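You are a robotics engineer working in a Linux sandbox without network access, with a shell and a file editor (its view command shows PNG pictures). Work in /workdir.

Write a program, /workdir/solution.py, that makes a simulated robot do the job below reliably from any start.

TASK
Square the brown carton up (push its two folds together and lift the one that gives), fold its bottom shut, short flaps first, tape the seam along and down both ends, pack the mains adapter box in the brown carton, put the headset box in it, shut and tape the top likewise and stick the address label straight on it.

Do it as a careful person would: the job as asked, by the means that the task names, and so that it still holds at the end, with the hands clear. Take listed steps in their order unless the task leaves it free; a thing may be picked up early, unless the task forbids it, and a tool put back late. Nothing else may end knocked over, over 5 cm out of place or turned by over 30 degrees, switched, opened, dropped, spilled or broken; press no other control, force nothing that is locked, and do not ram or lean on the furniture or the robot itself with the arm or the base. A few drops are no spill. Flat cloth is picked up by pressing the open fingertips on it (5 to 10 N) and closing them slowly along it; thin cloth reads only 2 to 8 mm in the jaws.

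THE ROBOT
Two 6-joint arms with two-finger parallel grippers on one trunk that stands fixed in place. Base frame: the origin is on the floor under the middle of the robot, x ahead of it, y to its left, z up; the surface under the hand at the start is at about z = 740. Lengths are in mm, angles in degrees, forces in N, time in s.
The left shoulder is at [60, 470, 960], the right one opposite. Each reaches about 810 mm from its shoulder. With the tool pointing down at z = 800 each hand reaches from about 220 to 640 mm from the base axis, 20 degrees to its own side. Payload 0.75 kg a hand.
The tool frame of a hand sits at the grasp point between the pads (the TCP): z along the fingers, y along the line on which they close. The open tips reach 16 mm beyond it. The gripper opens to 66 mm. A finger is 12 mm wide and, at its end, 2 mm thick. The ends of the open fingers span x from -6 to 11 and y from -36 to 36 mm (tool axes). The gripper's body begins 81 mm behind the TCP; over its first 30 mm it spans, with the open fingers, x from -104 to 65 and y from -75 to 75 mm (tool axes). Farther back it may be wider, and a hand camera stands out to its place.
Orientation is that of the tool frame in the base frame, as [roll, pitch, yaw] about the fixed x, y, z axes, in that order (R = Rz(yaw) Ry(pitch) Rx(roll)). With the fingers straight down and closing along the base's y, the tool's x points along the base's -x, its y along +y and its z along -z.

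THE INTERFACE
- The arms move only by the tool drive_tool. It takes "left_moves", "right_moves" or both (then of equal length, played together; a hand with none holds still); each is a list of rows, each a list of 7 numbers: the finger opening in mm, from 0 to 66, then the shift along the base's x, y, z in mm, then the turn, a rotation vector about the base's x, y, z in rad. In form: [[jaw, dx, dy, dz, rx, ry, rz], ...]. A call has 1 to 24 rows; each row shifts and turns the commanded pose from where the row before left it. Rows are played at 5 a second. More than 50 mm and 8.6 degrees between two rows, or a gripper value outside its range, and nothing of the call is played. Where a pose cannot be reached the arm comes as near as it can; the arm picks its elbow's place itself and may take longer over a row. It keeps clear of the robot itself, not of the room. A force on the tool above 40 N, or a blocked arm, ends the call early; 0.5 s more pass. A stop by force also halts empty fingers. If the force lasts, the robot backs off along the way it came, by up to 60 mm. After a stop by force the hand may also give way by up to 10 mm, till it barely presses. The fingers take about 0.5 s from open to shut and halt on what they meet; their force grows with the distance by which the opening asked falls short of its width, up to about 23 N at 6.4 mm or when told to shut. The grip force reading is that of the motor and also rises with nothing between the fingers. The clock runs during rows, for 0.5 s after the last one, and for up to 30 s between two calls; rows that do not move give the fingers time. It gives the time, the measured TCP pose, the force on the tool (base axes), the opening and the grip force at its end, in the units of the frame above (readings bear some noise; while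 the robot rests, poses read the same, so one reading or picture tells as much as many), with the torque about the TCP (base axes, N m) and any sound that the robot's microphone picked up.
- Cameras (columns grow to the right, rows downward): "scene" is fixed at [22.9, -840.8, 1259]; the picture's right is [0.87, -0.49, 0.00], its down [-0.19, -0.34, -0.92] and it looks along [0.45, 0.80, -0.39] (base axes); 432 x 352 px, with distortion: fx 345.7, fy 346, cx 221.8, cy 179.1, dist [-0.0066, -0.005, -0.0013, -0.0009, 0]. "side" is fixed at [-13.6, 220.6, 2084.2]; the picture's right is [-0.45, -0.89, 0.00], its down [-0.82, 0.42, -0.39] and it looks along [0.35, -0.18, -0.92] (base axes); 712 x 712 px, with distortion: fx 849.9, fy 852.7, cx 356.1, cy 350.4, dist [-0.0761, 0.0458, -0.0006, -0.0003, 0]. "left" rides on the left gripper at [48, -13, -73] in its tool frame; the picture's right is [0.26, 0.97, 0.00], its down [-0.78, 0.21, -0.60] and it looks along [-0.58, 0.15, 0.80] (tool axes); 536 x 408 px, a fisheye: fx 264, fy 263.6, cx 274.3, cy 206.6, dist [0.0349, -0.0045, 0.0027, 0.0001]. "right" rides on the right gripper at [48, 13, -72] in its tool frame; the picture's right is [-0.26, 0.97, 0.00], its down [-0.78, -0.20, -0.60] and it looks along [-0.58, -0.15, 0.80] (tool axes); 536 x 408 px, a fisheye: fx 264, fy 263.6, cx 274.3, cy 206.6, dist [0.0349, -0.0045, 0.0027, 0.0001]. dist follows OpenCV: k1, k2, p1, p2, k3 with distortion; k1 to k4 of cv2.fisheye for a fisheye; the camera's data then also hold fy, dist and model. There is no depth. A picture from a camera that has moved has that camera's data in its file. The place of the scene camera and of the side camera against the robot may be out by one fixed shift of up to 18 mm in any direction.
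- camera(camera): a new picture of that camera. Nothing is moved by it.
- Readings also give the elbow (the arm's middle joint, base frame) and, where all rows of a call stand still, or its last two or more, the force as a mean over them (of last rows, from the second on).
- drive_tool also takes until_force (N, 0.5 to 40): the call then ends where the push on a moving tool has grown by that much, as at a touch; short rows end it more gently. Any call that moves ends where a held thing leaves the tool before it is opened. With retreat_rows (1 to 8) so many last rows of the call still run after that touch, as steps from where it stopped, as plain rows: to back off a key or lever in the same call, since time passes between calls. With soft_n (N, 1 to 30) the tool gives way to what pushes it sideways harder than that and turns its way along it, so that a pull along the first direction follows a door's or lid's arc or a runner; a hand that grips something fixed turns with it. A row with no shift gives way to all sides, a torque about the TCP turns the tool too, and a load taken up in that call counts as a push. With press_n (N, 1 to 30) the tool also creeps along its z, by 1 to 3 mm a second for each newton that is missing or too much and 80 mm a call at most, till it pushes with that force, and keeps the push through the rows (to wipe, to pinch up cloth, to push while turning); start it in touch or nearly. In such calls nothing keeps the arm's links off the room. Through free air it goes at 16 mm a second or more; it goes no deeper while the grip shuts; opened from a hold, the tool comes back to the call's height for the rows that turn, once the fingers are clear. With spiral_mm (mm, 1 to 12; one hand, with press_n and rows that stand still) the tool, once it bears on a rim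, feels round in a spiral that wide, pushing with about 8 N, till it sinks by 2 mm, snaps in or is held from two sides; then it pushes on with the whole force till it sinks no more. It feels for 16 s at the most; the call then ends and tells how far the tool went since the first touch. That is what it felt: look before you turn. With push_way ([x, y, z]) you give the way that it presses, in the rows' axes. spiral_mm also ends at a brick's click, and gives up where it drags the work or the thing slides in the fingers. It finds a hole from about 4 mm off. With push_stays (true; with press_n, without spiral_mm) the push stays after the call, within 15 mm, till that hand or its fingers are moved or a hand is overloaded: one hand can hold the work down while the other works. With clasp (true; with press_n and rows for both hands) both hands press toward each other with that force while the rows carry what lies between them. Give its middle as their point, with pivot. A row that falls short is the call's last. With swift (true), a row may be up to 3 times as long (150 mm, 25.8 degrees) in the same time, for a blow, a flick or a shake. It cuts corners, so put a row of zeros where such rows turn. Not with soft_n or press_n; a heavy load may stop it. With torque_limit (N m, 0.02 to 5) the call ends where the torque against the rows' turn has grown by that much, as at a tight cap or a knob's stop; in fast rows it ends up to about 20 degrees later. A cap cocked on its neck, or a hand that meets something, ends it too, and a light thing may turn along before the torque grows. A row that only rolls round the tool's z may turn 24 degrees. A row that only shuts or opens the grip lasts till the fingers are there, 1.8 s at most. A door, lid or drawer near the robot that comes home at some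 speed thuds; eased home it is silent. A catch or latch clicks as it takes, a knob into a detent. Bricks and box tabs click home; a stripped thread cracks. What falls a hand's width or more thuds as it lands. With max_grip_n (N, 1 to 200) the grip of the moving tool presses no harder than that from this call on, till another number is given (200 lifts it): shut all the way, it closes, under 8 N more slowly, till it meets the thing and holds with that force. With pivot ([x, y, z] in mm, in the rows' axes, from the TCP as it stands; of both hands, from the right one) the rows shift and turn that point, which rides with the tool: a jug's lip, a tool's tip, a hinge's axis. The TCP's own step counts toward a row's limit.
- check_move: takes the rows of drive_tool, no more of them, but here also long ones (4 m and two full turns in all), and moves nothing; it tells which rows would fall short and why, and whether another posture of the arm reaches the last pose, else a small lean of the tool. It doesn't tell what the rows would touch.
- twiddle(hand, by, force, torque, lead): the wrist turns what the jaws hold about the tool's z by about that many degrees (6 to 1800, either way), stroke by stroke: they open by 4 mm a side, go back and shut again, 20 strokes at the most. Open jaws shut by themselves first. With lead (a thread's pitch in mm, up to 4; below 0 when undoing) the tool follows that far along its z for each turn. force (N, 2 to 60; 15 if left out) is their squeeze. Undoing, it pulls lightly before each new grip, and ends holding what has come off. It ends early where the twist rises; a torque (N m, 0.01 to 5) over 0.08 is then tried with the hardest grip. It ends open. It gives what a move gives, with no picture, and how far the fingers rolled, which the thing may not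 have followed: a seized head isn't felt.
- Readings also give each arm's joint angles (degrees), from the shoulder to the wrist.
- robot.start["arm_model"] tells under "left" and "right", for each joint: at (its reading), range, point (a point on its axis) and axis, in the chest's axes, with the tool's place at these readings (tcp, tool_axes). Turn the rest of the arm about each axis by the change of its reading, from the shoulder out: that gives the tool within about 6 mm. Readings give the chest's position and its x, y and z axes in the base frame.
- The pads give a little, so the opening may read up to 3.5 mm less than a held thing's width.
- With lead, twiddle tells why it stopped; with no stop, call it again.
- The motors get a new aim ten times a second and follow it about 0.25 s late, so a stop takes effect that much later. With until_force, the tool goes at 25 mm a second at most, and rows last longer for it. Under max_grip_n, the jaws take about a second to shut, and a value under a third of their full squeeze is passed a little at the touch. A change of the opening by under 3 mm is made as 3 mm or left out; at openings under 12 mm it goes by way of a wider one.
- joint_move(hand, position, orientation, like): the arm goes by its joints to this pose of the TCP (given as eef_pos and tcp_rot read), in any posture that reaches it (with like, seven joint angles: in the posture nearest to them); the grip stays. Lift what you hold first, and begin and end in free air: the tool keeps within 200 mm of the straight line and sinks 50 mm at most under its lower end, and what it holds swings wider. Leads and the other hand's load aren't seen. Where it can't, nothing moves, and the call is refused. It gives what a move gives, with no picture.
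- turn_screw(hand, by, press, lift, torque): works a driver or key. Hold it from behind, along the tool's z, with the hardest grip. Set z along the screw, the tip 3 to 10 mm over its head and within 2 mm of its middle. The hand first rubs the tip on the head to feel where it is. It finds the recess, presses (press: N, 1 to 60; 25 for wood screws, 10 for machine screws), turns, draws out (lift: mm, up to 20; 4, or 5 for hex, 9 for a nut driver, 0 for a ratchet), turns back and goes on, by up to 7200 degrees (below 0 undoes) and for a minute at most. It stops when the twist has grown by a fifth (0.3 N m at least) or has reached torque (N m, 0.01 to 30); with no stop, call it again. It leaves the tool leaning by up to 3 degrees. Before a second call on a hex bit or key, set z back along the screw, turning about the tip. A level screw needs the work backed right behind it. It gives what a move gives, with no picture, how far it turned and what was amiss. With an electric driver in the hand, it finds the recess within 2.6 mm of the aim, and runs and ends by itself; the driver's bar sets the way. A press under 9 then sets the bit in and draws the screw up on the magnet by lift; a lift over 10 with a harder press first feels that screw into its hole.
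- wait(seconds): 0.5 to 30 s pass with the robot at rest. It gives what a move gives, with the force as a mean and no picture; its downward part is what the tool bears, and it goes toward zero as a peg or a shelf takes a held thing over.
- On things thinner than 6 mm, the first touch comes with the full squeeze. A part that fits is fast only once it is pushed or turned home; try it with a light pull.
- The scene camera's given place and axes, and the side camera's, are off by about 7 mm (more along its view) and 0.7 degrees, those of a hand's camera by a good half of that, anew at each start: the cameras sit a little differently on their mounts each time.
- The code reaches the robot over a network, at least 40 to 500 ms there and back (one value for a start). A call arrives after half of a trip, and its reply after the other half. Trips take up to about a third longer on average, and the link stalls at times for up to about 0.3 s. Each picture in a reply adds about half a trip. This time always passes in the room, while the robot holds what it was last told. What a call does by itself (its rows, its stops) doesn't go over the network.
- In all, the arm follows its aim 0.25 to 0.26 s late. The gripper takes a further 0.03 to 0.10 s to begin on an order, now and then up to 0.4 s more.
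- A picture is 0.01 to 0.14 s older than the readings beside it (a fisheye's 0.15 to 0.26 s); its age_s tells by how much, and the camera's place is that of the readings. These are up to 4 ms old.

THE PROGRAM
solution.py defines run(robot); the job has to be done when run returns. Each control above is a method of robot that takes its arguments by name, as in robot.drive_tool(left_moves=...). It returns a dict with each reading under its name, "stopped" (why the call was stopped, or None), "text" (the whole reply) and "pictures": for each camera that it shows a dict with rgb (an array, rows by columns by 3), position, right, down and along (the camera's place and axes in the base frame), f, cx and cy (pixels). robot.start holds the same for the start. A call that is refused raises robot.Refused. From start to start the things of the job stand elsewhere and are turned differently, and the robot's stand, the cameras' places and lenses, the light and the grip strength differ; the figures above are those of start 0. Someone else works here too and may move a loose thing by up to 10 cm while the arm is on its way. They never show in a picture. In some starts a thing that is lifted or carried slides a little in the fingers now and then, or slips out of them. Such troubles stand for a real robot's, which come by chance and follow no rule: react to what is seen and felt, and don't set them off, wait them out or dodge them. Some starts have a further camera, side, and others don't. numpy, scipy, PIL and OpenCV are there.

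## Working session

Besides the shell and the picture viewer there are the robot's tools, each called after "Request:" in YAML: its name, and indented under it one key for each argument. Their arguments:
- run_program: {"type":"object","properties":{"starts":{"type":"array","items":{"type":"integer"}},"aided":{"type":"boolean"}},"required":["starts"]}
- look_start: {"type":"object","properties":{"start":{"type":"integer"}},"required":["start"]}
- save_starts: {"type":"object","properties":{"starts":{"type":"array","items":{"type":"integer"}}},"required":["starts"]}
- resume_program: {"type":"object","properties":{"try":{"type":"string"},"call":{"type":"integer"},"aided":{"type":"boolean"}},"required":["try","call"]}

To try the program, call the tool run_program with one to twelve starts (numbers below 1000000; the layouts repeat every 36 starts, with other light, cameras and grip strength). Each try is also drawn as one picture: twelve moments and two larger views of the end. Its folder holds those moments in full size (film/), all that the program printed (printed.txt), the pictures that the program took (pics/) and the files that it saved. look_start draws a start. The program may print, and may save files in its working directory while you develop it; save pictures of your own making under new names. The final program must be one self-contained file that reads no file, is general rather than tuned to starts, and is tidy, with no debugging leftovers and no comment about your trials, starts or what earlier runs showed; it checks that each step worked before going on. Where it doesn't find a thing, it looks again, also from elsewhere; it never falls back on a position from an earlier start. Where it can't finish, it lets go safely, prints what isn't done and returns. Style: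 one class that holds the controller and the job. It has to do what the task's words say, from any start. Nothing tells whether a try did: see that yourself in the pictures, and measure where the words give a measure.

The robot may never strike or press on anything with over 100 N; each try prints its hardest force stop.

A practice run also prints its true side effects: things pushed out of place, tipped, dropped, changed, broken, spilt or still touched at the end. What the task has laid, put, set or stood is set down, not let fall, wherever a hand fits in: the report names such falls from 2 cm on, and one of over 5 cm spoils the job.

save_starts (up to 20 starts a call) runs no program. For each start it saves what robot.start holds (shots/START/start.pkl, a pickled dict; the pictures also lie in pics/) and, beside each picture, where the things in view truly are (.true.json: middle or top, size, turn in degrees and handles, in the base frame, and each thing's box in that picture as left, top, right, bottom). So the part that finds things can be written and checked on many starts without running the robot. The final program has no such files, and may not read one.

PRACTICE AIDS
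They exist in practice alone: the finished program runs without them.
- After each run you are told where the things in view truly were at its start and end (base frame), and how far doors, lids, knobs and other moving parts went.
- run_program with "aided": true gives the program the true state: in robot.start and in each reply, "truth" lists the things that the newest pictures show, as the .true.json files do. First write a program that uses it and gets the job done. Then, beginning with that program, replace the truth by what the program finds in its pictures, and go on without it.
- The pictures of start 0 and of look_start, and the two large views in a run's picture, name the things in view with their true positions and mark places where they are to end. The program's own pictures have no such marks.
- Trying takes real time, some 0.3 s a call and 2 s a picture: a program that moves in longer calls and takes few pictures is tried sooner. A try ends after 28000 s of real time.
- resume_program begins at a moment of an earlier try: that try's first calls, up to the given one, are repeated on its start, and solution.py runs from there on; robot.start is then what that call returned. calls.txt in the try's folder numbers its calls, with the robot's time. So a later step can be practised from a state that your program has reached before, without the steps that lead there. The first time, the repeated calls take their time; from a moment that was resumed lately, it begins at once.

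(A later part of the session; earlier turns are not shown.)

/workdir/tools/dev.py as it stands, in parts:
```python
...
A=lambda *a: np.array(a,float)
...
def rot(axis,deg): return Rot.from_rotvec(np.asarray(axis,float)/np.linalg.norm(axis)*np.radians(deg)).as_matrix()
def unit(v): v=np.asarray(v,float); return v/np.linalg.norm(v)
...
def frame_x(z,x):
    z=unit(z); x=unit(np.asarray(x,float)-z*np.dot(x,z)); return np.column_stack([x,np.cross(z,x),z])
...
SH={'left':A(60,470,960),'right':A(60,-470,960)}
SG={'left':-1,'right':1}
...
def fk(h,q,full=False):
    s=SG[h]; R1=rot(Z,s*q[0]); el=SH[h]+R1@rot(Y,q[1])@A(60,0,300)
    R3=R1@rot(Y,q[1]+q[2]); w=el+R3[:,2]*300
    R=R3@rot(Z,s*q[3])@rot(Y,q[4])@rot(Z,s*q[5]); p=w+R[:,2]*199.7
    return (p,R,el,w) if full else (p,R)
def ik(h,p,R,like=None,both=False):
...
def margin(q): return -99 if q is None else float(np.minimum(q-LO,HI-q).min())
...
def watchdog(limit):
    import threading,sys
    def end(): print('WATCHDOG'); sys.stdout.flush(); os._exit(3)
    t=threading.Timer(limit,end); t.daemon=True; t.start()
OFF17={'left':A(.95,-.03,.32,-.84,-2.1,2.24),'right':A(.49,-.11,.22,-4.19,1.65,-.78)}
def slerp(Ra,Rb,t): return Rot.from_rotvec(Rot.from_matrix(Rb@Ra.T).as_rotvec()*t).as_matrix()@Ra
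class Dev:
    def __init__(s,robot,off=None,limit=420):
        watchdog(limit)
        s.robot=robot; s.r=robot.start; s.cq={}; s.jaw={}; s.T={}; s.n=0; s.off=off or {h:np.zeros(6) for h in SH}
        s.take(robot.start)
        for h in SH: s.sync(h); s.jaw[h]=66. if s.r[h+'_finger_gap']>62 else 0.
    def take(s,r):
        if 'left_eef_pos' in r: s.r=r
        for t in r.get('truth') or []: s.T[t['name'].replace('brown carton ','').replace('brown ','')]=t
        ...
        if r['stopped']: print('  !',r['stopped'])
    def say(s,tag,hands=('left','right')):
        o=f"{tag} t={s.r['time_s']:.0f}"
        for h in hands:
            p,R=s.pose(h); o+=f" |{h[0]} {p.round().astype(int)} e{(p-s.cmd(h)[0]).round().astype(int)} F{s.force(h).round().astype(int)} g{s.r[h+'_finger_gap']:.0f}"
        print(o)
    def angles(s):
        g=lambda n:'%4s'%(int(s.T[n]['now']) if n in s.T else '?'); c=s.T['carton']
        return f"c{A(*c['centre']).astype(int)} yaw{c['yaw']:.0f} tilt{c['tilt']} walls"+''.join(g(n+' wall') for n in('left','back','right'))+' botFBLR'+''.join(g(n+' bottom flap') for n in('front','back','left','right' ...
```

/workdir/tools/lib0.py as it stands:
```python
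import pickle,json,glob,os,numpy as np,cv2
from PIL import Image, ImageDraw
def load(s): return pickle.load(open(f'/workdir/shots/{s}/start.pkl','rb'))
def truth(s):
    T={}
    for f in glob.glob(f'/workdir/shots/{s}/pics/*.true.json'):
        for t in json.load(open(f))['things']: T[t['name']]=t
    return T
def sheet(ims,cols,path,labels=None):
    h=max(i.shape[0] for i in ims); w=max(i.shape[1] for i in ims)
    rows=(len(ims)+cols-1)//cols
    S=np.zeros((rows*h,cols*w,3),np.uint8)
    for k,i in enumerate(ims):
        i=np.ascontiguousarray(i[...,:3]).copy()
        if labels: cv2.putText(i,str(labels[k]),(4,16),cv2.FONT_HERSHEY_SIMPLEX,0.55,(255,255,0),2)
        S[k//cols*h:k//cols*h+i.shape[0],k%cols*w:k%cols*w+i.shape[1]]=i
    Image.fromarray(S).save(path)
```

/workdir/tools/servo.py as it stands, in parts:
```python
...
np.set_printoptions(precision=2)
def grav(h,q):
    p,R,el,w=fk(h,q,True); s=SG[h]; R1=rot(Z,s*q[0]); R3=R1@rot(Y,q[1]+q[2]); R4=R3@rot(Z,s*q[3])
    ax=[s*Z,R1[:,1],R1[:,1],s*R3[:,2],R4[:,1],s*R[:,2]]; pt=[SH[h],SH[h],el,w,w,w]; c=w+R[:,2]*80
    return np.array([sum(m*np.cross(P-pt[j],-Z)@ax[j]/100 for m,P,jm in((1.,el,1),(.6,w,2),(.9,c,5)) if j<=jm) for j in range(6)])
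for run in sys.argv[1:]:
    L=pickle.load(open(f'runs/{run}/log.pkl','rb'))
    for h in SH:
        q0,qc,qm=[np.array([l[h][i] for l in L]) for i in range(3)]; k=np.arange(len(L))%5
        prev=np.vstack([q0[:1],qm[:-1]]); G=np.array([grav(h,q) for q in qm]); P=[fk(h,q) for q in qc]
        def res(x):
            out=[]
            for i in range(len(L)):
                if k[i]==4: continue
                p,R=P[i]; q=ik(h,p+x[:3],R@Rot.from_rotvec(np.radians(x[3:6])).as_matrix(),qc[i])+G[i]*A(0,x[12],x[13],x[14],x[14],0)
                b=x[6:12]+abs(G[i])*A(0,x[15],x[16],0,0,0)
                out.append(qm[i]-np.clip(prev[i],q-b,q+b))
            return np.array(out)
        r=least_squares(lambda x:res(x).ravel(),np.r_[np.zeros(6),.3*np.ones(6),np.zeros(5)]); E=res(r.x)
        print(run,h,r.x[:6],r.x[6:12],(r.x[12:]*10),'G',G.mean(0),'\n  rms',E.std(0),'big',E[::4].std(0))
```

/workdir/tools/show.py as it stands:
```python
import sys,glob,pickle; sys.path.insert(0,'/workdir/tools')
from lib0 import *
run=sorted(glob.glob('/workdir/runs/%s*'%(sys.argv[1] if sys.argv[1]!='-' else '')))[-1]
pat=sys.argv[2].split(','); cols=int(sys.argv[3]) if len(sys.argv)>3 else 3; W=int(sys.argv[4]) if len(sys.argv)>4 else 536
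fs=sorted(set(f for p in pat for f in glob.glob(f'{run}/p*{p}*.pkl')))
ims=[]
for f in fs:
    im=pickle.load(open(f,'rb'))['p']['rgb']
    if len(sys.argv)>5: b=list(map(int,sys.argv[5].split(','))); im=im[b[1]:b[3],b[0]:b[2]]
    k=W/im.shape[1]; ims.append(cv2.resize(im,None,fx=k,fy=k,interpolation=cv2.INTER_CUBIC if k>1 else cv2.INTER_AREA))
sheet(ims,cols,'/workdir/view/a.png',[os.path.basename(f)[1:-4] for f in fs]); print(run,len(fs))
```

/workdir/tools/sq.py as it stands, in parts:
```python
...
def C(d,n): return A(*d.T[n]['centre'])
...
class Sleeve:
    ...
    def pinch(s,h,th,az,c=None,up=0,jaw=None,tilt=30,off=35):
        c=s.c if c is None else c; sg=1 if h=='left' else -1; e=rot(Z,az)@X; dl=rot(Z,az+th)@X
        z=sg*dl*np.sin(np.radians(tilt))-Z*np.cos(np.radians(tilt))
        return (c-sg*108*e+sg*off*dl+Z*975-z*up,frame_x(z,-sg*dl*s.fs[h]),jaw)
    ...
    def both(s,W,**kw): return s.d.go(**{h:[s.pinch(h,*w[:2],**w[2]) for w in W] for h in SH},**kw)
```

```bash
cd /workdir; cp tools/dev.py tools/dev_old.py; python3 - <<'E'
s=open('tools/dev.py').read()
i=s.index('class Dev:')
new='''def grav(h,q):
    p,R,el,w=fk(h,q,True); s=SG[h]; R1=rot(Z,s*q[0]); R3=R1@rot(Y,q[1]+q[2]); R4=R3@rot(Z,s*q[3])
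    ax=[s*Z,R1[:,1],R1[:,1],s*R3[:,2],R4[:,1],s*R[:,2]]; pt=[SH[h],SH[h],el,w,w,w]; c=w+R[:,2]*80
    return np.array([sum(m*np.cross(P-pt[j],-Z)@ax[j]/100 for m,P,jm in((1.,el,1),(.6,w,2),(.9,c,5)) if j<=jm) for j in range(6)])
def servo(h,q,lean):
    G=grav(h,q); return lean*(A(.32,.2,.28,.15,.15,.33)+abs(G)*A(0,.058,.055,0,0,0))-G*A(0,.13,.12,.6,.6,0)
def rotvec(R): return Rot.from_matrix(R).as_rotvec()
def angle(R): return np.degrees(np.linalg.norm(rotvec(R)))
class Dev:
    def __init__(s,robot,off=None,limit=420,load=None):
        watchdog(limit)
        s.robot=robot; s.r=robot.start; s.cq={}; s.jaw={}; s.T={}; s.n=0; s.off=off or {h:np.zeros(6) for h in SH}
        s.sent={}; s.lean={h:np.zeros(6) for h in SH}; s.bias={h:np.zeros(6) for h in SH}
        if load:
            import glob
            S=pickle.load(open(glob.glob('/workdir/runs/%s*/ck_%s.pkl'%load)[0],'rb')); s.__dict__.update(S); s.take(robot.start); return
        s.take(robot.start)
        for h in SH: s.sync(h); s.jaw[h]=66. if s.r[h+'_finger_gap']>62 else 0.
    def ck(s,name):
        pickle.dump({k:v for k,v in s.__dict__.items() if k not in('robot','r')},open('ck_%s.pkl'%name,'wb')); print('ck',name,'t=%.1f'%s.r['time_s'])
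    def take(s,r):
        if 'left_eef_pos' in r: s.r=r
        for t in r.get('truth') or []: s.T[t['name'].replace('brown carton ','').replace('brown ','')]=t
    def sync(s,h):
        s.cq[h]=q=s.q(h); s.lean[h]=np.zeros(6); s.bias[h]=np.zeros(6); s.sent[h]=fk(h,q-s.off[h]+servo(h,q,0))
    def q(s,h): return np.delete(A(*s.r[h+'_joint angles']),2)+s.off[h]
    def pose(s,h): return fk(h,s.q(h))
    def cmd(s,h): return fk(h,s.cq[h])
    def force(s,h): return A(*s.r[h+'_ft_force'])
    def pic(s,*cams,tag=''):
        out=[]
        for c in cams:
            r=s.robot.camera(camera=c); s.take(r); p=r['pictures'][c]; out.append(p)
            s.n+=1; pickle.dump(dict(p=p,r={k:v for k,v in s.r.items() if k not in('pictures','truth')},T=dict(s.T),cam=c),open(f'p{s.n:03d}_{tag}_{c}.pkl','wb'))
        return out
    def go(s,left=None,right=None,step=30,turn=6,**kw):
        W={h:w for h,w in (('left',left),('right',right)) if w is not None}
        W={h:(w if isinstance(w,list) else [w]) for h,w in W.items()}
        cur={h:s.cmd(h) for h in W}; Q={h:[(s.cq[h],s.jaw[h])] for h in W}
        for i in range(len(next(iter(W.values())))):
            D={}; J={}
            for h in W:
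                w=tuple(W[h][i])+(None,)*3; p=cur[h][0] if w[0] is None else np.asarray(w[0],float); R=cur[h][1] if w[1] is None else w[1]
                J[h]=Q[h][-1][1] if w[2] is None else float(w[2]); D[h]=(cur[h],(p,R)); cur[h]=(p,R)
            n=max(1,*[int(np.ceil(max(np.linalg.norm(b[0]-a[0])/min(step,34),angle(b[1]@a[1].T)/min(turn,7))-1e-6)) for a,b in D.values()])
            for h,(a,b) in D.items():
                for t in np.arange(1,n+1)/n:
                    q=ik(h,a[0]+(b[0]-a[0])*t,slerp(a[1],b[1],t),Q[h][-1][0])
                    if q is None or margin(q-s.off[h])<0 or np.abs(q-Q[h][-1][0]).max()>60: raise RuntimeError(f'{h} unreachable wp{i} t{t:.2f} {b[0]} q={q} from {Q[h][-1][0]}')
                    Q[h].append((q,J[h]))
        return s.play({h:Q[h][1:] for h in W},**kw)
    def jgo(s,left=None,right=None,like={},**kw):
        W={h:w for h,w in (('left',left),('right',right)) if w is not None}; T={h:ik(h,w[0],w[1],like.get(h,s.cq[h])) for h,w in W.items()}
        for n in range(1,200):
            Q={h:[s.cq[h]+(T[h]-s.cq[h])*t for t in np.arange(n+1)/n] for h in W}; P=[[fk(h,q) for q in Q[h]] for h in W]
            if all(np.linalg.norm(b[0]-a[0])<34 and angle(b[1]@a[1].T)<7 for p in P for a,b in zip(p,p[1:])) and max(np.abs(T[h]-s.cq[h]).max() for h in W)/n<9: break
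        return s.play({h:[(q,s.jaw[h] if len(W[h])<3 or W[h][2] is None else float(W[h][2])) for q in Q[h][1:]] for h in W},**kw)
    def play(s,Q,**kw):
        N=len(next(iter(Q.values())))
        for i in range(0,N,24):
            rows={h:[] for h in Q}
            for h in Q:
                for q,jaw in Q[h][i:i+24]:
                    s.lean[h]=np.clip(s.lean[h]+(q-s.cq[h])/.1,-1,1); s.cq[h]=q; s.jaw[h]=jaw
                    p,R=fk(h,q-s.off[h]+s.bias[h]+servo(h,q,s.lean[h])); p0,R0=s.sent[h]; v=rotvec(R@R0.T); v*=min(1,.149/(np.linalg.norm(v)+1e-9)); dp=(p-p0)*min(1,49.5/(np.linalg.norm(p-p0)+1e-9))
                    rows[h].append([jaw,*map(float,dp),*map(float,v)]); s.sent[h]=p0+dp,Rot.from_rotvec(v).as_matrix()@R0
            r=s.robot.drive_tool(**{h+'_moves':rows[h] for h in Q},**kw); s.take(r)
            extra={k:v for k,v in r.items() if k not in s.robot.start and k!='truth' and 'joints allow' not in k and 'mean force' not in k}
            if r['stopped'] or extra: print('  !',str(r['stopped'] or extra)[:170])
            if r['stopped'] or any('out of reach' in k for k in extra):
                for h in Q: s.sync(h)
                return r['stopped'] or 'short'
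    def one(s,h,*w,**kw): return s.go(**{h:list(w[0]) if isinstance(w[0],list) else w},**kw)
    def by(s,h,d,jaw=None,**kw): return s.go(**{h:(s.cmd(h)[0]+np.asarray(d,float),None,jaw)},**kw)
    def trim(s,*hs):
        for h in hs:
            e=s.cq[h]-s.q(h); e[abs(e)<.12]=0; s.bias[h]=s.bias[h]+e; s.lean[h]=np.where(e!=0,np.sign(e),s.lean[h])
        s.play({h:[(s.cq[h],s.jaw[h])] for h in hs})
    def grip(s,h,jaw,**kw): return s.go(**{h:[(None,None,jaw)]*3},**kw)
    def wait(s,t): s.take(s.robot.wait(seconds=t))
    def jm(s,h,p=None,R=None,like=None):
        q=s.cq[h] if p is None else ik(h,p,R,s.cq[h] if like is None else like); s.lean[h]=np.clip((q-s.cq[h])/.1,-1,1); s.bias[h]=np.zeros(6)
        qc=q-s.off[h]+servo(h,q,s.lean[h]); s.sent[h]=p,R=fk(h,qc)
        r=s.robot.joint_move(hand=h,position=[float(v) for v in p],orientation=[float(v) for v in Rot.from_matrix(R).as_euler('xyz',degrees=True)],like=[float(v) for v in np.insert(qc,2,0)]); s.take(r); s.cq[h]=q
        if r['stopped']: print('  !',r['stopped'])
'''
j=s.index('    def say(')
open('tools/dev.py','w').write(s[:i]+new+s[j:])
E
cat > solution.py <<'E'
import sys; sys.path.insert(0,'/workdir/tools')
from sq import *
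def run(robot):
    d=Dev(robot,OFF17); d.pic('side','scene'); s=Sleeve(d); print(s.c,s.th,s.az)
    for h in SH: d.jm(h,d.cmd(h)[0]+40*Z,d.cmd(h)[1])
    d.say('jm')
    d.jgo(**{h:s.pinch(h,s.th,s.az,up=80,jaw=44) for h in SH}); d.say('jgo'); s.both([(s.th,s.az,dict(up=40))],turn=8); d.say('above'); d.trim('left','right'); d.say('trim')
    s.both([(s.th,s.az,{})],step=10); d.say('in'); s.both([(s.th,s.az,dict(jaw=0))]*3); d.say('pinch'); print(d.angles())
    s.both([(t,s.az+(-90-s.az)*(t-s.th)/(90-s.th),{}) for t in (30,45,60,75,90)],turn=5); d.say('90'); print(d.angles()); d.pic('side','scene','left','right'); d.ck('sq')
    s.both([(t,-90,{}) for t in (100,110,120,128)],turn=5); d.say('128'); print(d.angles())
    s.both([(t,-90,{}) for t in (110,90,70)],turn=5); d.say('70'); print(d.angles())
    s.both([(70,-90,dict(jaw=66)),(70,-90,dict(up=60))],turn=5); d.pic('side','scene'); print(d.angles())
E
```

```text
(no output)
```

Request:
resume_program:
  try: "024_start17"
  call: 22
  aided: true

```text
start 17: the program ran to its end; ended at 80 s after 20 calls; force stops 0; side effects: none; picture: runs/029_start17/film.png
truly, at the start (base frame, mm): brown carton middle [366.0, 0.0, 742.0], turned -90.0 degrees; mains adapter box middle [370.0, 208.0, 758.0], turned -178.0 degrees; brown carton inside top [321.0, 0.0, 818.0], turned -90.0 degrees; headset box middle [370.0, 327.0, 756.0], turned 116.0 degrees; address label middle [481.0, 255.0, 815.0], turned -90.0 degrees; brown carton front bottom flap middle [277.0, 0.0, 742.0], turned to 0.0 degrees (shut 90.0, open 0.0); brown carton left bottom flap middle [281.0, 35.0, 748.0], turned to 0.0 degrees (shut 90.0, open 0.0); brown carton left wall middle [366.0, 35.0, 748.0], turned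 to 2.0 degrees (shut 90.0, open 0.0); brown carton back bottom flap middle [277.0, -150.0, 751.0], turned to 0.0 degrees (shut 90.0, open 0.0); brown carton back wall middle [366.0, -150.0, 751.0], turned to 178.0 degrees (shut 90.0, open 0.0); brown carton left top flap middle [451.0, 35.0, 748.0], turned to 0.0 degrees (shut 90.0, open 0.0); brown carton front top flap middle [455.0, 0.0, 742.0], turned to 0.0 degrees (shut 90.0, open 0.0); brown carton back top flap middle [455.0, -150.0, 751.0], turned to 0.0 degrees (shut 90.0, open 0.0); label feeder middle [507.0, 255.0, 777.0], turned -90.0 degrees; blue tape gun middle [400.0, -411.0, 769.0], turned 10.0 degrees
truly, at the end (base frame, mm): brown carton middle [333.0, -31.0, 866.0], turned -84.0 degrees; mains adapter box middle [367.0, 221.0, 758.0], turned -178.0 degrees; brown carton inside top [410.0, -24.0, 911.0], turned -84.0 degrees; headset box middle [370.0, 327.0, 756.0], turned 116.0 degrees; address label middle [481.0, 255.0, 815.0], turned -90.0 degrees; brown carton right bottom flap middle [416.0, -167.0, 951.0], turned to 1.4 degrees (shut 90.0, open 0.0); brown carton left bottom flap middle [395.0, 54.0, 951.0], turned to 0.6 degrees (shut 90.0, open 0.0); brown carton front bottom flap middle [333.0, -31.0, 955.0], turned to 0.1 degrees (shut 90.0, open 0.0); brown carton back bottom flap middle [479.0, -82.0, 955.0], turned to -0.9 degrees (shut 90.0, open 0.0); brown carton right wall middle [416.0, -168.0, 866.0], turned to 64.4 degrees (shut 90.0, open 0.0); brown carton left wall middle [396.0, 55.0, 866.0], turned to 64.4 degrees (shut 90.0, open 0.0); brown carton back wall middle [478.0, -82.0, 866.0], turned to 115.6 degrees (shut 90.0, open 0.0); brown carton right top flap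 middle [416.0, -168.0, 782.0], turned to -0.3 degrees (shut 90.0, open 0.0); brown carton left top flap middle [396.0, 55.0, 782.0], turned to 0.0 degrees (shut 90.0, open 0.0); brown carton back top flap middle [478.0, -82.0, 778.0], turned to 0.9 degrees (shut 90.0, open 0.0); brown carton front top flap middle [333.0, -31.0, 778.0], turned to 0.2 degrees (shut 90.0, open 0.0)
truly, parts that move: brown carton front bottom flap turns from 90 (shut) to 0 (open) degrees: 0 at the start, 0 to 1 on the way, 0.1 at the end; brown carton left bottom flap turns from 90 (shut) to 0 (open) degrees: 0 at the start, -0.5 to 2.3 on the way, 0.6 at the end; brown carton left wall turns from 90 (shut) to 0 (open) degrees: 2 at the start, 2 to 114.1 on the way, 64.4 at the end; brown carton back bottom flap turns from 90 (shut) to 0 (open) degrees: 0 at the start, -0.9 to 0.2 on the way, -0.9 at the end; brown carton back wall turns from 90 (shut) to 0 (open) degrees: 178 at the start, 65.9 to 178 on the way, 115.6 at the end; brown carton left top flap turns from 90 (shut) to 0 (open) degrees: 0 at the start, 0 to 0 on the way, 0 at the end; brown carton front top flap turns from 90 (shut) to 0 (open) degrees: 0 at the start, 0 to 0.2 on the way, 0.2 at the end; brown carton back top flap turns from 90 (shut) to 0 (open) degrees: 0 at the start, 0 to 1.5 on the way, 0.9 at the end
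[395. -56.   0.] 16.9 -91.57848992513522
jm t=50 |l [365 184 992] e[1 0 1] F[ 1 -1 -4] g0 |r [ 399 -304 1046] e[ 0 -1 -1] F[ 0  0 -5] g66
jgo t=57 |l [ 397   57 1044] e[0 0 0] F[-5  6 -2] g44 |r [ 394 -168 1044] e[1 0 0] F[-8 -5 -3] g44
above t=58 |l [ 401   39 1010] e[-1  1  1] F[0 1 4] g44 |r [ 389 -150 1013] e[ 1 -1  3] F[2 0 3] g44
trim t=60 |l [ 403   36 1011] e[ 1 -2  1] F[-6  7 -2] g44 |r [ 386 -149 1006] e[-2  0 -4] F[-1 -1  3] g44
in t=62 |l [409  17 975] e[ 1 -1  0] F[-6  6  0] g44 |r [ 381 -129  972] e[-1  1 -3] F[2 0 4] g44
pinch t=63 |l [407  13 974] e[ 0 -5 -1] F[-3  3  0] g2 |r [ 377 -125  970] e[-6  5 -5] F[1 1 5] g2
c[372  10 867] yaw-90 tilt90 walls  15 164  15 botFBLR   0   0   0   1 top   0   1   0   0
90 t=68 |l [429  50 975] e[-1 -2  0] F[-6 10  0] g2 |r [ 365 -170  971] e[ 5 -6 -4] F[-7 -8 -2] g2
c[330 -55 869] yaw-82 tilt91 walls  79 100  79 botFBLR   0   0   0   2 top   0   1   0   0
ck sq t=67.9
128 t=72 |l [423  74 975] e[1 0 0] F[-8 14  0] g3 |r [ 377 -196  974] e[ 10 -10  -1] F[ -6 -12  -1] g2
c[345 -94 870] yaw-80 tilt91 walls 114  65 114 botFBLR   0   0   2   2 top   0   0   0   0
70 t=76 |l [431  40 974] e[ 3  0 -1] F[  7 -10   1] g2 |r [ 362 -153  971] e[-1 -1 -4] F[10  6  0] g2
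c[334 -32 867] yaw-84 tilt90 walls  64 115  64 botFBLR   0   0   0   2 top   0   1   0   0
c[333 -31 866] yaw-84 tilt90 walls  64 115  64 botFBLR   0   0   0   1 top   0   0   0   0
```

```bash
cd /workdir; grep -n "67.9\|68\.\|69\.\|79\.\|80\." runs/029_start17/calls.txt; python3 tools/show.py 029 003,004,005,006 2 600
```

```text
33:33 67.9 s drive_tool
34:34 68.2 s camera
35:35 68.7 s camera
36:36 69.3 s camera
37:37 69.8 s camera
42:42 79.3 s camera
/workdir/runs/029_start17 4
```

View /workdir/view/a.png

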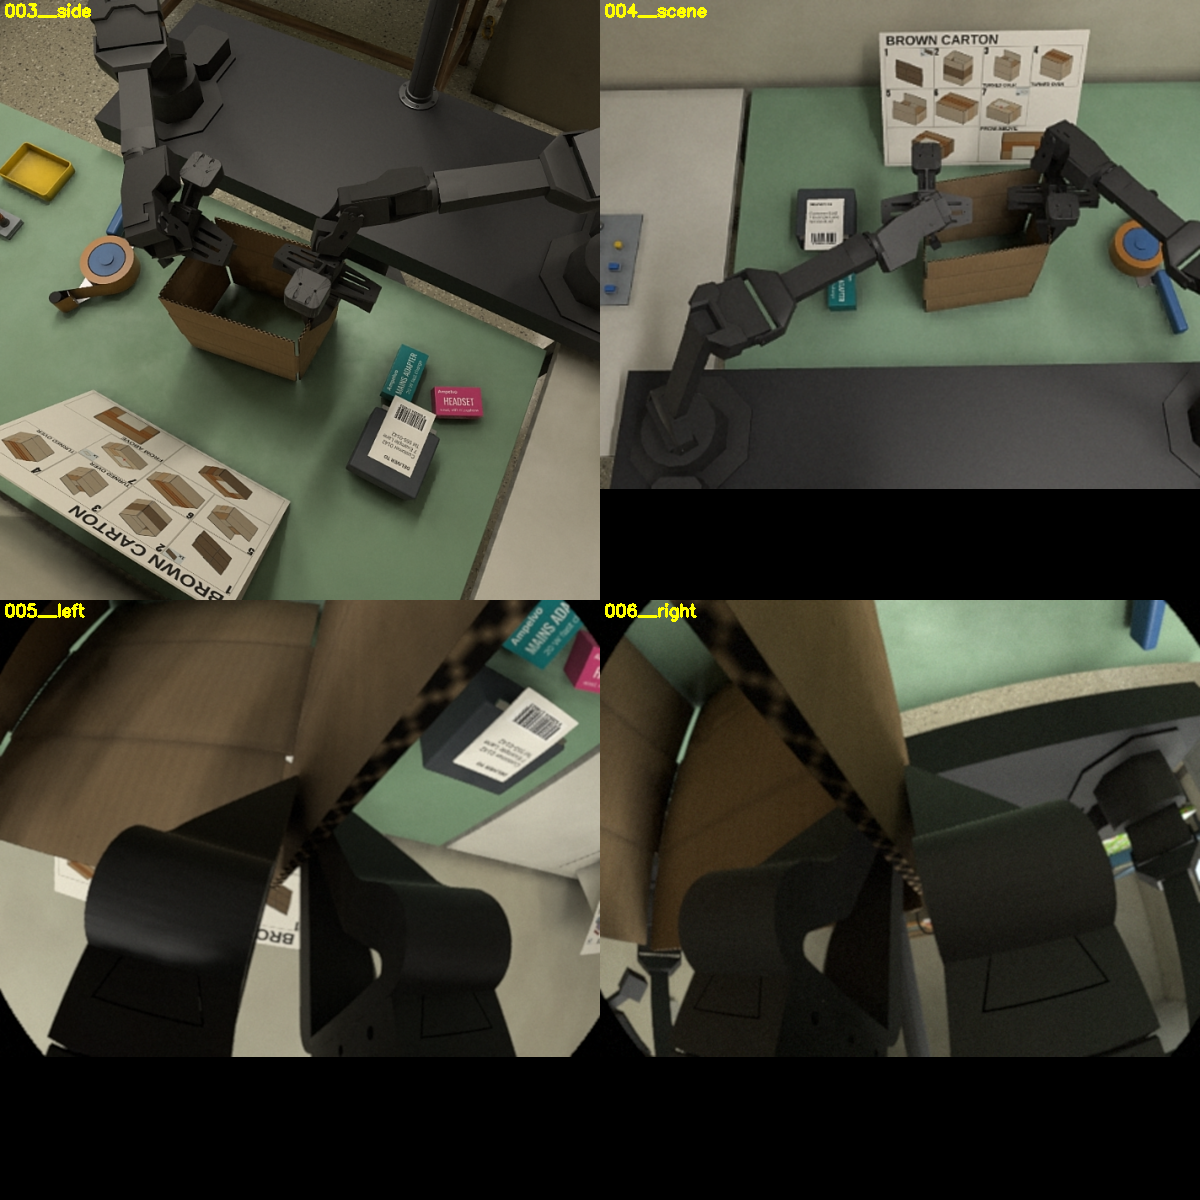

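```bash
cd /workdir; cat >> tools/sq.py <<'E'
TIP=A(5,0,16)
def tip(p,R,jaw=None,pt=TIP): return (p-R@pt,R,jaw)
def lean(v,deg): return unit(v)*np.sin(np.radians(deg))-Z*np.cos(np.radians(deg))
def sd(a): return np.sin(np.radians(a))
def cd(a): return np.cos(np.radians(a))
class Box:
    def __init__(s,d,z=916):
        s.d=d; f,b=C(d,'carton'),C(d,'back wall'); s.c=(f+b)/2; s.c[2]=z; s.th=d.T['left wall']['now']
        s.az=d.T['carton']['yaw']; s.e=rot(Z,s.az)@X; s.n=rot(Z,90)@s.e; s.dl=rot(Z,s.th)@s.e
    def P(s,a,b,z): return s.c+a*s.e+b*s.n+z*Z
E
cat > solution.py <<'E'
import sys; sys.path.insert(0,'/workdir/tools')
from sq import *
def run(robot):
    d=Dev(robot,load=('029','sq')); s=Sleeve(d); s.c=A(395,-56,0)
    s.both([(t,-95,{}) for t in (100,115,130,145,155)],turn=5); d.say('155'); print(d.angles()); d.wait(10)
    s.both([(t,-95,{}) for t in (130,110,90,80)],turn=5); d.say('80'); print(d.angles())
    s.both([(80,-95,dict(jaw=50)),(80,-95,dict(up=70))],turn=5); d.pic('side'); print(d.angles()); d.ck('over')
    b=Box(d)
    def push(h,a,z,tilt=25,off=0):
        sg=1 if h=='left' else -1
        return tip(b.P(-sg*(108-a),0,z)+sg*off*b.n,frame_x(lean(sg*b.e,tilt),-sg*b.n),0)
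    both=lambda W,**kw:d.go(**{h:[push(h,*w) for w in W] for h in SH},**kw)
    both([(-25,110),(-25,55)])
    for ph in (30,60,90):
        both([(55*sd(p),55*cd(p)+3) for p in (ph-20,ph-10,ph)],step=8); d.say(ph); print(d.angles())
    d.pic('side','scene')
    both([(40,20),(30,70),(-20,90)]); print(d.angles()); d.pic('side')
    both([(35,50,15),(35,0,15),(28,-22,12)],step=8); d.say('deep'); print(d.angles()); d.pic('side')
    both([(35,0,15),(35,50,15),(-20,90)]); print(d.angles()); d.pic('side')
E
```

```text
(no output)
```

Request:
resume_program:
  try: "029_start17"
  call: 37
  aided: true

```text
start 17: the program crashed; ended at 70 s after 0 calls; force stops 0; side effects: mo carton left bottom is still touched; mo carton right bottom is still touched; picture: runs/030_start17/film.png
truly, at the start (base frame, mm): brown carton middle [366.0, 0.0, 742.0], turned -90.0 degrees; mains adapter box middle [370.0, 208.0, 758.0], turned -178.0 degrees; brown carton inside top [321.0, 0.0, 818.0], turned -90.0 degrees; headset box middle [370.0, 327.0, 756.0], turned 116.0 degrees; address label middle [481.0, 255.0, 815.0], turned -90.0 degrees; brown carton front bottom flap middle [277.0, 0.0, 742.0], turned to 0.0 degrees (shut 90.0, open 0.0); brown carton left bottom flap middle [281.0, 35.0, 748.0], turned to 0.0 degrees (shut 90.0, open 0.0); brown carton left wall middle [366.0, 35.0, 748.0], turned to 2.0 degrees (shut 90.0, open 0.0); brown carton back bottom flap middle [277.0, -150.0, 751.0], turned to 0.0 degrees (shut 90.0, open 0.0); brown carton back wall middle [366.0, -150.0, 751.0], turned to 178.0 degrees (shut 90.0, open 0.0); brown carton left top flap middle [451.0, 35.0, 748.0], turned to 0.0 degrees (shut 90.0, open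 0.0); brown carton front top flap middle [455.0, 0.0, 742.0], turned to 0.0 degrees (shut 90.0, open 0.0); brown carton back top flap middle [455.0, -150.0, 751.0], turned to 0.0 degrees (shut 90.0, open 0.0); label feeder middle [507.0, 255.0, 777.0], turned -90.0 degrees; blue tape gun middle [400.0, -411.0, 769.0], turned 10.0 degrees
truly, at the end (base frame, mm): brown carton middle [330.0, -55.0, 869.0], turned -82.0 degrees; mains adapter box middle [367.0, 221.0, 758.0], turned -178.0 degrees; brown carton inside top [407.0, -44.0, 913.0], turned -82.0 degrees; headset box middle [370.0, 327.0, 756.0], turned 116.0 degrees; address label middle [481.0, 255.0, 815.0], turned -90.0 degrees; brown carton left bottom flap middle [392.0, 53.0, 953.0], turned to 0.5 degrees (shut 90.0, open 0.0); brown carton right bottom flap middle [424.0, -166.0, 953.0], turned to 2.1 degrees (shut 90.0, open 0.0); brown carton left wall middle [391.0, 53.0, 868.0], turned to 79.7 degrees (shut 90.0, open 0.0); brown carton front bottom flap middle [331.0, -55.0, 958.0], turned to 0.1 degrees (shut 90.0, open 0.0); brown carton right wall middle [423.0, -168.0, 869.0], turned to 79.7 degrees (shut 90.0, open 0.0); brown carton back bottom flap middle [485.0, -59.0, 956.0], turned to -0.9 degrees (shut 90.0, open 0.0); brown carton back wall middle [483.0, -60.0, 867.0], turned to 100.3 degrees (shut 90.0, open 0.0); brown carton right top flap middle [421.0, -169.0, 784.0], turned to -0.3 degrees (shut 90.0, open 0.0); brown carton left top flap middle [389.0, 53.0, 783.0], turned to 0.0 degrees (shut 90.0, open 0.0); brown carton front top flap middle [329.0, -56.0, 780.0], turned to 0.2 degrees (shut 90.0, open 0.0); brown carton back top flap middle [481.0, -60.0, 778.0], turned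 to 1.4 degrees (shut 90.0, open 0.0)
truly, parts that move: brown carton front bottom flap turns from 90 (shut) to 0 (open) degrees: 0 at the start, 0 to 1 on the way, 0.1 at the end; brown carton left bottom flap turns from 90 (shut) to 0 (open) degrees: 0 at the start, -0.5 to 0.5 on the way, 0.5 at the end; brown carton left wall turns from 90 (shut) to 0 (open) degrees: 2 at the start, 2 to 79.7 on the way, 79.7 at the end; brown carton back bottom flap turns from 90 (shut) to 0 (open) degrees: 0 at the start, -0.9 to 0.2 on the way, -0.9 at the end; brown carton back wall turns from 90 (shut) to 0 (open) degrees: 178 at the start, 100.3 to 178 on the way, 100.3 at the end; brown carton left top flap turns from 90 (shut) to 0 (open) degrees: 0 at the start, 0 to 0 on the way, 0 at the end; brown carton front top flap turns from 90 (shut) to 0 (open) degrees: 0 at the start, 0 to 0.2 on the way, 0.2 at the end; brown carton back top flap turns from 90 (shut) to 0 (open) degrees: 0 at the start, 0 to 1.5 on the way, 1.4 at the end
Traceback (most recent call last):
  File "solution.py", line 5, in run
    s.both([(t,-95,{}) for t in (100,115,130,145,155)],turn=5); d.say('155'); print(d.angles()); d.wait(10)
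    ~~~~~~^^^^^^^^^^^^^^^^^^^^^^^^^^^^^^^^^^^^^^^^^^^^^^^^^^^^
  File "/workdir/tools/sq.py", line 75, in both
    def both(s,W,**kw): return s.d.go(**{h:[s.pinch(h,*w[:2],**w[2]) for w in W] for h in SH},**kw)
                               ~~~~~~^^^^^^^^^^^^^^^^^^^^^^^^^^^^^^^^^^^^^^^^^^^^^^^^^^^^^^^^^^^^^^
  File "/workdir/tools/dev.py", line 113, in go
    if q is None or margin(q-s.off[h])<0 or np.abs(q-Q[h][-1][0]).max()>60: raise RuntimeError(f'{h} unreachable wp{i} t{t:.2f} {b[0]} q={q} from {Q[h][-1][0]}')
                                                                            ^^^^^^^^^^^^^^^^^^^^^^^^^^^^^^^^^^^^^^^^^^^^^^^^^^^^^^^^^^^^^^^^^^^^^^^^^^^^^^^^^^^^^
RuntimeError: right unreachable wp3 t0.33 [ 363.1 -190.4  975. ] q=[  42.8   33.    62.9    1.6  114.  -176.9] from [  42.2   32.8   63.2    3.9  113.7 -172.2]
```

```bash
cd /workdir; cat > tools/dry.py <<'E'
"""dry run of solution.py: ideal robot, frozen truth (from the checkpoint that it loads)."""
import sys,runpy,os,pickle,tempfile; sys.path.insert(0,'/workdir/tools')
import dev, numpy as np
os.chdir(tempfile.mkdtemp())
S=sys.argv[1] if len(sys.argv)>1 else '17'
st=pickle.load(open(f'/workdir/shots/{S}/start.pkl','rb'))
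import json,glob
st['truth']=[]
class R:
    start=st; Refused=RuntimeError
    def __getattr__(s,n): return lambda **k:{**st,'stopped':None}
dev.Dev.q=lambda s,h: s.cq[h] if h in s.cq else np.delete(dev.A(*s.r[h+'_joint angles']),2)+s.off[h]
dev.Dev.pic=lambda s,*a,**k:None
out=sys.stdout; sys.stdout=open(os.devnull,'w') if len(sys.argv)<3 else out
lo={}
old=dev.Dev.play
def play(s,Q,**k):
    for h in Q:
        for q,_ in Q[h]: lo.setdefault(h,[]).append(q)
    return old(s,Q,**k)
dev.Dev.play=play
try: runpy.run_path('/workdir/solution.py')['run'](R())
except Exception as e:
    import traceback; tb=traceback.extract_tb(e.__traceback__); print('FAIL',[(f.lineno) for f in tb if 'solution' in f.filename],repr(e),file=out)
for h in lo: print(h,np.min(lo[h],0).round(),np.max(lo[h],0).round(),file=out)
E
sed -i 's/s.both(\[(t,-95,{}) for t in (100,115,130,145,155)\]/s.both([(t,-90-(t-90)*.6,{}) for t in (100,115,130,145,155)]/; s/s.both(\[(t,-95,{}) for t in (130,110,90,80)\]/s.both([(t,-90-(t-90)*.6,{}) for t in (130,110,90,80)]/; s/(80,-95,/(80,-84,/g; s/-sg\*b.n),0)/-b.n),0)/' solution.py; sed -i "s/    def push(h,a,z/    d.jgo(right=tip(b.P(133,0,130),frame_x(lean(-b.e,25),-b.n),0))\n    def push(h,a,z/" solution.py; python3 tools/dry.py
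```

```text
FAIL [5] RuntimeError('left unreachable wp4 t1.00 [494.4  43.3 975. ] q=None from [ 54.   51.4  29.5 -29.   91.   73.4]')
```

```bash
cd /workdir; sed -i 's/\*\.6,/*.3,/g; s/(80,-84,/(80,-87,/g; s/s.c=A(395,-56,0)/s.c=A(385,-40,0)/' solution.py; python3 tools/dry.py
```

```text
FAIL [5] RuntimeError('right unreachable wp4 t1.00 [ 324.4 -166.8  975. ] q=[  48.2   30.7   66.9    1.5  112.4 -177.1] from [  47.5   30.9   66.5    3.   112.4 -174.1]')
```

```bash
cd /workdir; sed -i 's/\*\.3,/*.4,/g; s/(80,-87,/(80,-86,/g; s/145,155/145,150/' solution.py; python3 tools/dry.py
```

```text
left [ 44.  16.  44. -30.  57.  45.] [61. 43. 84. 18. 92. 90.]
right [  27.   13.   39.    6.   61. -167.] [ 48.  40.  88.  25. 122.  27.]
```

Request:
resume_program:
  try: "029_start17"
  call: 37
  aided: true

```text
start 17: the program ran to its end; ended at 117 s after 18 calls; force stops 0; side effects: none; picture: runs/031_start17/film.png
truly, at the start (base frame, mm): brown carton middle [366.0, 0.0, 742.0], turned -90.0 degrees; mains adapter box middle [370.0, 208.0, 758.0], turned -178.0 degrees; brown carton inside top [321.0, 0.0, 818.0], turned -90.0 degrees; headset box middle [370.0, 327.0, 756.0], turned 116.0 degrees; address label middle [481.0, 255.0, 815.0], turned -90.0 degrees; brown carton front bottom flap middle [277.0, 0.0, 742.0], turned to 0.0 degrees (shut 90.0, open 0.0); brown carton left bottom flap middle [281.0, 35.0, 748.0], turned to 0.0 degrees (shut 90.0, open 0.0); brown carton left wall middle [366.0, 35.0, 748.0], turned to 2.0 degrees (shut 90.0, open 0.0); brown carton back bottom flap middle [277.0, -150.0, 751.0], turned to 0.0 degrees (shut 90.0, open 0.0); brown carton back wall middle [366.0, -150.0, 751.0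], turned to 178.0 degrees (shut 90.0, open 0.0); brown carton left top flap middle [451.0, 35.0, 748.0], turned to 0.0 degrees (shut 90.0, open 0.0); brown carton front top flap middle [455.0, 0.0, 742.0], turned to 0.0 degrees (shut 90.0, open 0.0); brown carton back top flap middle [455.0, -150.0, 751.0], turned to 0.0 degrees (shut 90.0, open 0.0); label feeder middle [507.0, 255.0, 777.0], turned -90.0 degrees; blue tape gun middle [400.0, -411.0, 769.0], turned 10.0 degrees
truly, at the end (base frame, mm): brown carton middle [320.0, -46.0, 866.0], turned -79.0 degrees; mains adapter box middle [367.0, 221.0, 758.0], turned -178.0 degrees; brown carton inside top [395.0, -32.0, 911.0], turned -79.0 degrees; headset box middle [370.0, 327.0, 756.0], turned 116.0 degrees; address label middle [481.0, 255.0, 815.0], turned -90.0 degrees; brown carton right bottom flap middle [412.0, -111.0, 930.0], turned to 63.7 degrees (shut 90.0, open 0.0); brown carton left bottom flap middle [379.0, 42.0, 933.0], turned to 59.6 degrees (shut 90.0, open 0.0); brown carton right wall middle [417.0, -145.0, 866.0], turned to 87.4 degrees (shut 90.0, open 0.0); brown carton left wall middle [374.0, 75.0, 866.0], turned to 87.4 degrees (shut 90.0, open 0.0); brown carton back bottom flap middle [473.0, -23.0, 955.0], turned to -1.5 degrees (shut 90.0, open 0.0); brown carton front bottom flap middle [319.0, -47.0, 955.0], turned to -1.4 degrees (shut 90.0, open 0.0); brown carton back wall middle [472.0, -23.0, 866.0], turned to 92.6 degrees (shut 90.0, open 0.0); brown carton right top flap middle [417.0, -145.0, 782.0], turned to -0.3 degrees (shut 90.0, open 0.0); brown carton left top flap middle [374.0, 75.0, 782.0], turned to 0.0 degrees (shut 90.0, open 0.0); brown carton back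 top flap middle [472.0, -23.0, 778.0], turned to -0.4 degrees (shut 90.0, open 0.0); brown carton front top flap middle [321.0, -46.0, 778.0], turned to 1.4 degrees (shut 90.0, open 0.0)
truly, parts that move: brown carton front bottom flap turns from 90 (shut) to 0 (open) degrees: 0 at the start, -4.2 to 0.1 on the way, -1.4 at the end; brown carton left bottom flap turns from 90 (shut) to 0 (open) degrees: 0 at the start, 0 to 113.7 on the way, 59.6 at the end; brown carton left wall turns from 90 (shut) to 0 (open) degrees: 2 at the start, 2 to 135 on the way, 87.4 at the end; brown carton back bottom flap turns from 90 (shut) to 0 (open) degrees: 0 at the start, -1.8 to 0 on the way, -1.5 at the end; brown carton back wall turns from 90 (shut) to 0 (open) degrees: 178 at the start, 45 to 178 on the way, 92.6 at the end; brown carton left top flap turns from 90 (shut) to 0 (open) degrees: 0 at the start, 0 to 0 on the way, 0 at the end; brown carton front top flap turns from 90 (shut) to 0 (open) degrees: 0 at the start, 0 to 1.8 on the way, 1.4 at the end; brown carton back top flap turns from 90 (shut) to 0 (open) degrees: 0 at the start, -0.5 to 1.4 on the way, -0.4 at the end
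155 t=73 |l [464  88 975] e[7 9 0] F[-10  16   0] g4 |r [ 321 -169  972] e[  8 -10  -3] F[11  5 -1] g3
c[334 -68 869] yaw-105 tilt91 walls 135  45 135 botFBLR  -4   0   3   3 top   0   1   0   0
80 t=86 |l [416  66 973] e[ 4  2 -2] F[ 8 -7  1] g2 |r [ 358 -146  971] e[ 1 -2 -4] F[-9 -8 -2] g2
c[322 -31 867] yaw-80 tilt90 walls  74 105  74 botFBLR  -1   0   1   2 top   0   0   0   0
c[321 -31 866] yaw-80 tilt90 walls  74 105  74 botFBLR  -1   0   1   1 top   0   0   0   0
ck over t=89.9
30 t=101 |l [394  54 980] e[ 7  5 -1] F[-6 12 -2] g0 |r [ 427 -135  978] e[ 10 -12  -4] F[ -6 -10  -1] g0
c[325 -43 866] yaw-79 tilt90 walls  83  96  83 botFBLR  -1   0  28  29 top   0   0   0   0
60 t=103 |l [397  34 962] e[7 5 1] F[-6 10  0] g0 |r [ 423 -111  960] e[ 9 -8 -1] F[ 4 -4  6] g0
c[325 -44 866] yaw-79 tilt90 walls  86  94  86 botFBLR  -1  -1  56  58 top   0   0   0   0
90 t=105 |l [398  24 936] e[6 2 3] F[2 1 6] g0 |r [417 -99 933] e[ 4 -3 -1] F[ 2 -2  6] g0
c[323 -45 866] yaw-79 tilt90 walls  87  92  87 botFBLR  -1  -1  83  89 top   1   0   0   0
c[319 -45 866] yaw-79 tilt90 walls  86  93  86 botFBLR  -1  -1  43  47 top   1   0   0   0
deep t=114 |l [388  39 914] e[ 0 -6  4] F[ 2 -2  7] g0 |r [ 413 -112  910] e[-4  7  0] F[1 2 5] g0
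c[319 -45 866] yaw-79 tilt90 walls  87  92  87 botFBLR  -1  -1 113 120 top   1   0   0   0
c[320 -46 866] yaw-79 tilt90 walls  87  92  87 botFBLR  -1  -1  59  63 top   1   0   0   0
```

```bash
cd /workdir
grep -n " 89.9" runs/031_start17/calls.txt; tail -2 runs/031_start17/calls.txt
cat >> tools/sq.py <<'E'
def straddle(b,h,a,z,jaw,side=1,roll=35,tau=35,inn=48,W=73):
    sg=1 if h=='left' else -1
    R=rot(b.e,side*roll)@frame_x(lean(sg*b.e,tau),-sg*b.e); y=R[:,1]*np.sign(R[:,1]@b.n)*side
    return tip(b.P(-sg*(108-a),side*(W-inn),z)+y*(jaw/2+1),R,jaw)
E
cat > solution.py <<'E'
import sys; sys.path.insert(0,'/workdir/tools')
from sq import *
def run(robot):
    d=Dev(robot,OFF17); d.pic('side'); 
    if not d.T: d=Dev(robot,load=('031','over'))
    for h in SH: d.jm(h,d.cmd(h)[0]+20*Z,d.cmd(h)[1])
    b=Box(d)
    both=lambda W,**kw:d.go(**{h:[straddle(b,h,*w) for w in W] for h in SH},**kw)
    d.jgo(**{h:straddle(b,h,25,110,66,1,15) for h in SH})
    both([(35,45,66,1,30,35,45),(45,25,66),(50,3,66)],step=10); d.say('down'); print(d.angles()); d.pic('side','scene')
    for j in (56,46,36,26):
        both([(50,3,j+5),(50,3,j)]); d.say(j); print(d.angles())
    d.pic('side','scene')
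    both([(50,10,40),(50,25,60,1,35,35,60),(30,110,66,1,15,35,70)],step=10); print(d.angles()); d.pic('side'); d.ck('far')
E
python3 tools/dry.py
```

```text
41:41 89.9 s drive_tool
54 116.2 s drive_tool
55 116.5 s camera
left [ 44.  14.  73. -38.  17. -45.] [60. 20. 99. 12. 72. 51.]
right [  31.   12.   35.   25.   20. -123.] [ 39.  40. 107.  54. 122. -81.]
```

```bash
cd /workdir; sed -i "s/d.pic('side'); $/d.pic('side','scene')/" solution.py; sed -n 4p solution.py
```

```text
    d=Dev(robot,OFF17); d.pic('side','scene')
```

Request:
resume_program:
  try: "031_start17"
  call: 55
  aided: true

```text
start 17: the program ran to its end; ended at 139 s after 16 calls; force stops 0; side effects: none; picture: runs/032_start17/film.png
truly, at the start (base frame, mm): brown carton middle [366.0, 0.0, 742.0], turned -90.0 degrees; mains adapter box middle [370.0, 208.0, 758.0], turned -178.0 degrees; brown carton inside top [321.0, 0.0, 818.0], turned -90.0 degrees; headset box middle [370.0, 327.0, 756.0], turned 116.0 degrees; address label middle [481.0, 255.0, 815.0], turned -90.0 degrees; brown carton front bottom flap middle [277.0, 0.0, 742.0], turned to 0.0 degrees (shut 90.0, open 0.0); brown carton left bottom flap middle [281.0, 35.0, 748.0], turned to 0.0 degrees (shut 90.0, open 0.0); brown carton left wall middle [366.0, 35.0, 748.0], turned to 2.0 degrees (shut 90.0, open 0.0); brown carton back bottom flap middle [277.0, -150.0, 751.0], turned to 0.0 degrees (shut 90.0, open 0.0); brown carton back wall middle [366.0, -150.0, 751.0], turned to 178.0 degrees (shut 90.0, open 0.0); brown carton left top flap middle [451.0, 35.0, 748.0], turned to 0.0 degrees (shut 90.0, open 0.0); brown carton front top flap middle [455.0, 0.0, 742.0], turned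 to 0.0 degrees (shut 90.0, open 0.0); brown carton back top flap middle [455.0, -150.0, 751.0], turned to 0.0 degrees (shut 90.0, open 0.0); label feeder middle [507.0, 255.0, 777.0], turned -90.0 degrees; blue tape gun middle [400.0, -411.0, 769.0], turned 10.0 degrees
truly, at the end (base frame, mm): brown carton middle [274.0, -63.0, 866.0], turned -76.0 degrees; mains adapter box middle [367.0, 221.0, 758.0], turned -178.0 degrees; brown carton inside top [349.0, -44.0, 911.0], turned -76.0 degrees; headset box middle [370.0, 327.0, 756.0], turned 116.0 degrees; address label middle [481.0, 255.0, 815.0], turned -90.0 degrees; brown carton back bottom flap middle [424.0, -32.0, 955.0], turned to 0.9 degrees (shut 90.0, open 0.0); brown carton right bottom flap middle [369.0, -122.0, 930.0], turned to 63.7 degrees (shut 90.0, open 0.0); brown carton left bottom flap middle [329.0, 29.0, 933.0], turned to 59.5 degrees (shut 90.0, open 0.0); brown carton back wall middle [425.0, -31.0, 866.0], turned to 92.3 degrees (shut 90.0, open 0.0); brown carton front bottom flap middle [273.0, -63.0, 955.0], turned to -1.3 degrees (shut 90.0, open 0.0); brown carton right wall middle [376.0, -156.0, 866.0], turned to 87.7 degrees (shut 90.0, open 0.0); brown carton left wall middle [323.0, 62.0, 866.0], turned to 87.7 degrees (shut 90.0, open 0.0); brown carton back top flap middle [425.0, -31.0, 778.0], turned to -0.6 degrees (shut 90.0, open 0.0); brown carton right top flap middle [376.0, -156.0, 782.0], turned to -0.3 degrees (shut 90.0, open 0.0); brown carton left top flap middle [323.0, 62.0, 782.0], turned to 0.0 degrees (shut 90.0, open 0.0); brown carton front top flap middle [275.0, -62.0, 778.0], turned to 1.2 degrees (shut 90.0, open 0.0)
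truly, parts that move: brown carton front bottom flap turns from 90 (shut) to 0 (open) degrees: 0 at the start, -4.2 to 0.1 on the way, -1.3 at the end; brown carton left bottom flap turns from 90 (shut) to 0 (open) degrees: 0 at the start, 0 to 113.7 on the way, 59.5 at the end; brown carton left wall turns from 90 (shut) to 0 (open) degrees: 2 at the start, 2 to 135 on the way, 87.7 at the end; brown carton back bottom flap turns from 90 (shut) to 0 (open) degrees: 0 at the start, -1.8 to 13.5 on the way, 0.9 at the end; brown carton back wall turns from 90 (shut) to 0 (open) degrees: 178 at the start, 45 to 178 on the way, 92.3 at the end; brown carton left top flap turns from 90 (shut) to 0 (open) degrees: 0 at the start, 0 to 0 on the way, 0 at the end; brown carton front top flap turns from 90 (shut) to 0 (open) degrees: 0 at the start, 0 to 6.6 on the way, 1.2 at the end; brown carton back top flap turns from 90 (shut) to 0 (open) degrees: 0 at the start, -2.5 to 1.4 on the way, -0.6 at the end
down t=127 |l [431  36 958] e[4 1 6] F[2 1 7] g66 |r [455 -89 956] e[ 4 -1  5] F[2 0 6] g66
c[319 -48 866] yaw-79 tilt90 walls  88  91  88 botFBLR  -1   8  79  87 top   1   0   0   0
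56 t=130 |l [428  36 955] e[5 1 6] F[ 4 -3  4] g57 |r [451 -90 954] e[ 4 -1  5] F[8 4 0] g57
c[313 -49 866] yaw-79 tilt90 walls  88  91  88 botFBLR  -1  10  79  87 top   4  -1   0   0
46 t=131 |l [425  35 952] e[6 1 6] F[ 4 -3  4] g46 |r [448 -90 953] e[ 5 -1  7] F[8 5 2] g46
c[305 -52 866] yaw-79 tilt90 walls  88  91  88 botFBLR  -1  12  79  85 top   6  -2   0   0
36 t=133 |l [420  34 949] e[5 1 6] F[ 6 -6  4] g36 |r [443 -91 950] e[5 0 7] F[7 4 1] g36
c[295 -55 866] yaw-78 tilt90 walls  88  91  88 botFBLR  -1  13  79  85 top   6  -2   0   0
26 t=134 |l [416  34 945] e[6 1 5] F[ 5 -4  4] g26 |r [439 -91 949] e[5 0 9] F[7 4 3] g26
c[285 -57 866] yaw-78 tilt90 walls  88  91  88 botFBLR  -1  13  79  84 top   6  -2   0   0
c[274 -63 866] yaw-76 tilt90 walls  87  92  87 botFBLR  -1   0  59  63 top   1   0   0   0
ck far t=138.7
```

```bash
cd /workdir; python3 tools/show.py 032 003,005 2 700 130,130,530,530; cp view/a.png view/b.png; python3 tools/show.py 032 004,006 2 700 130,80,330,250
```

```text
/workdir/runs/032_start17 2
/workdir/runs/032_start17 2
```

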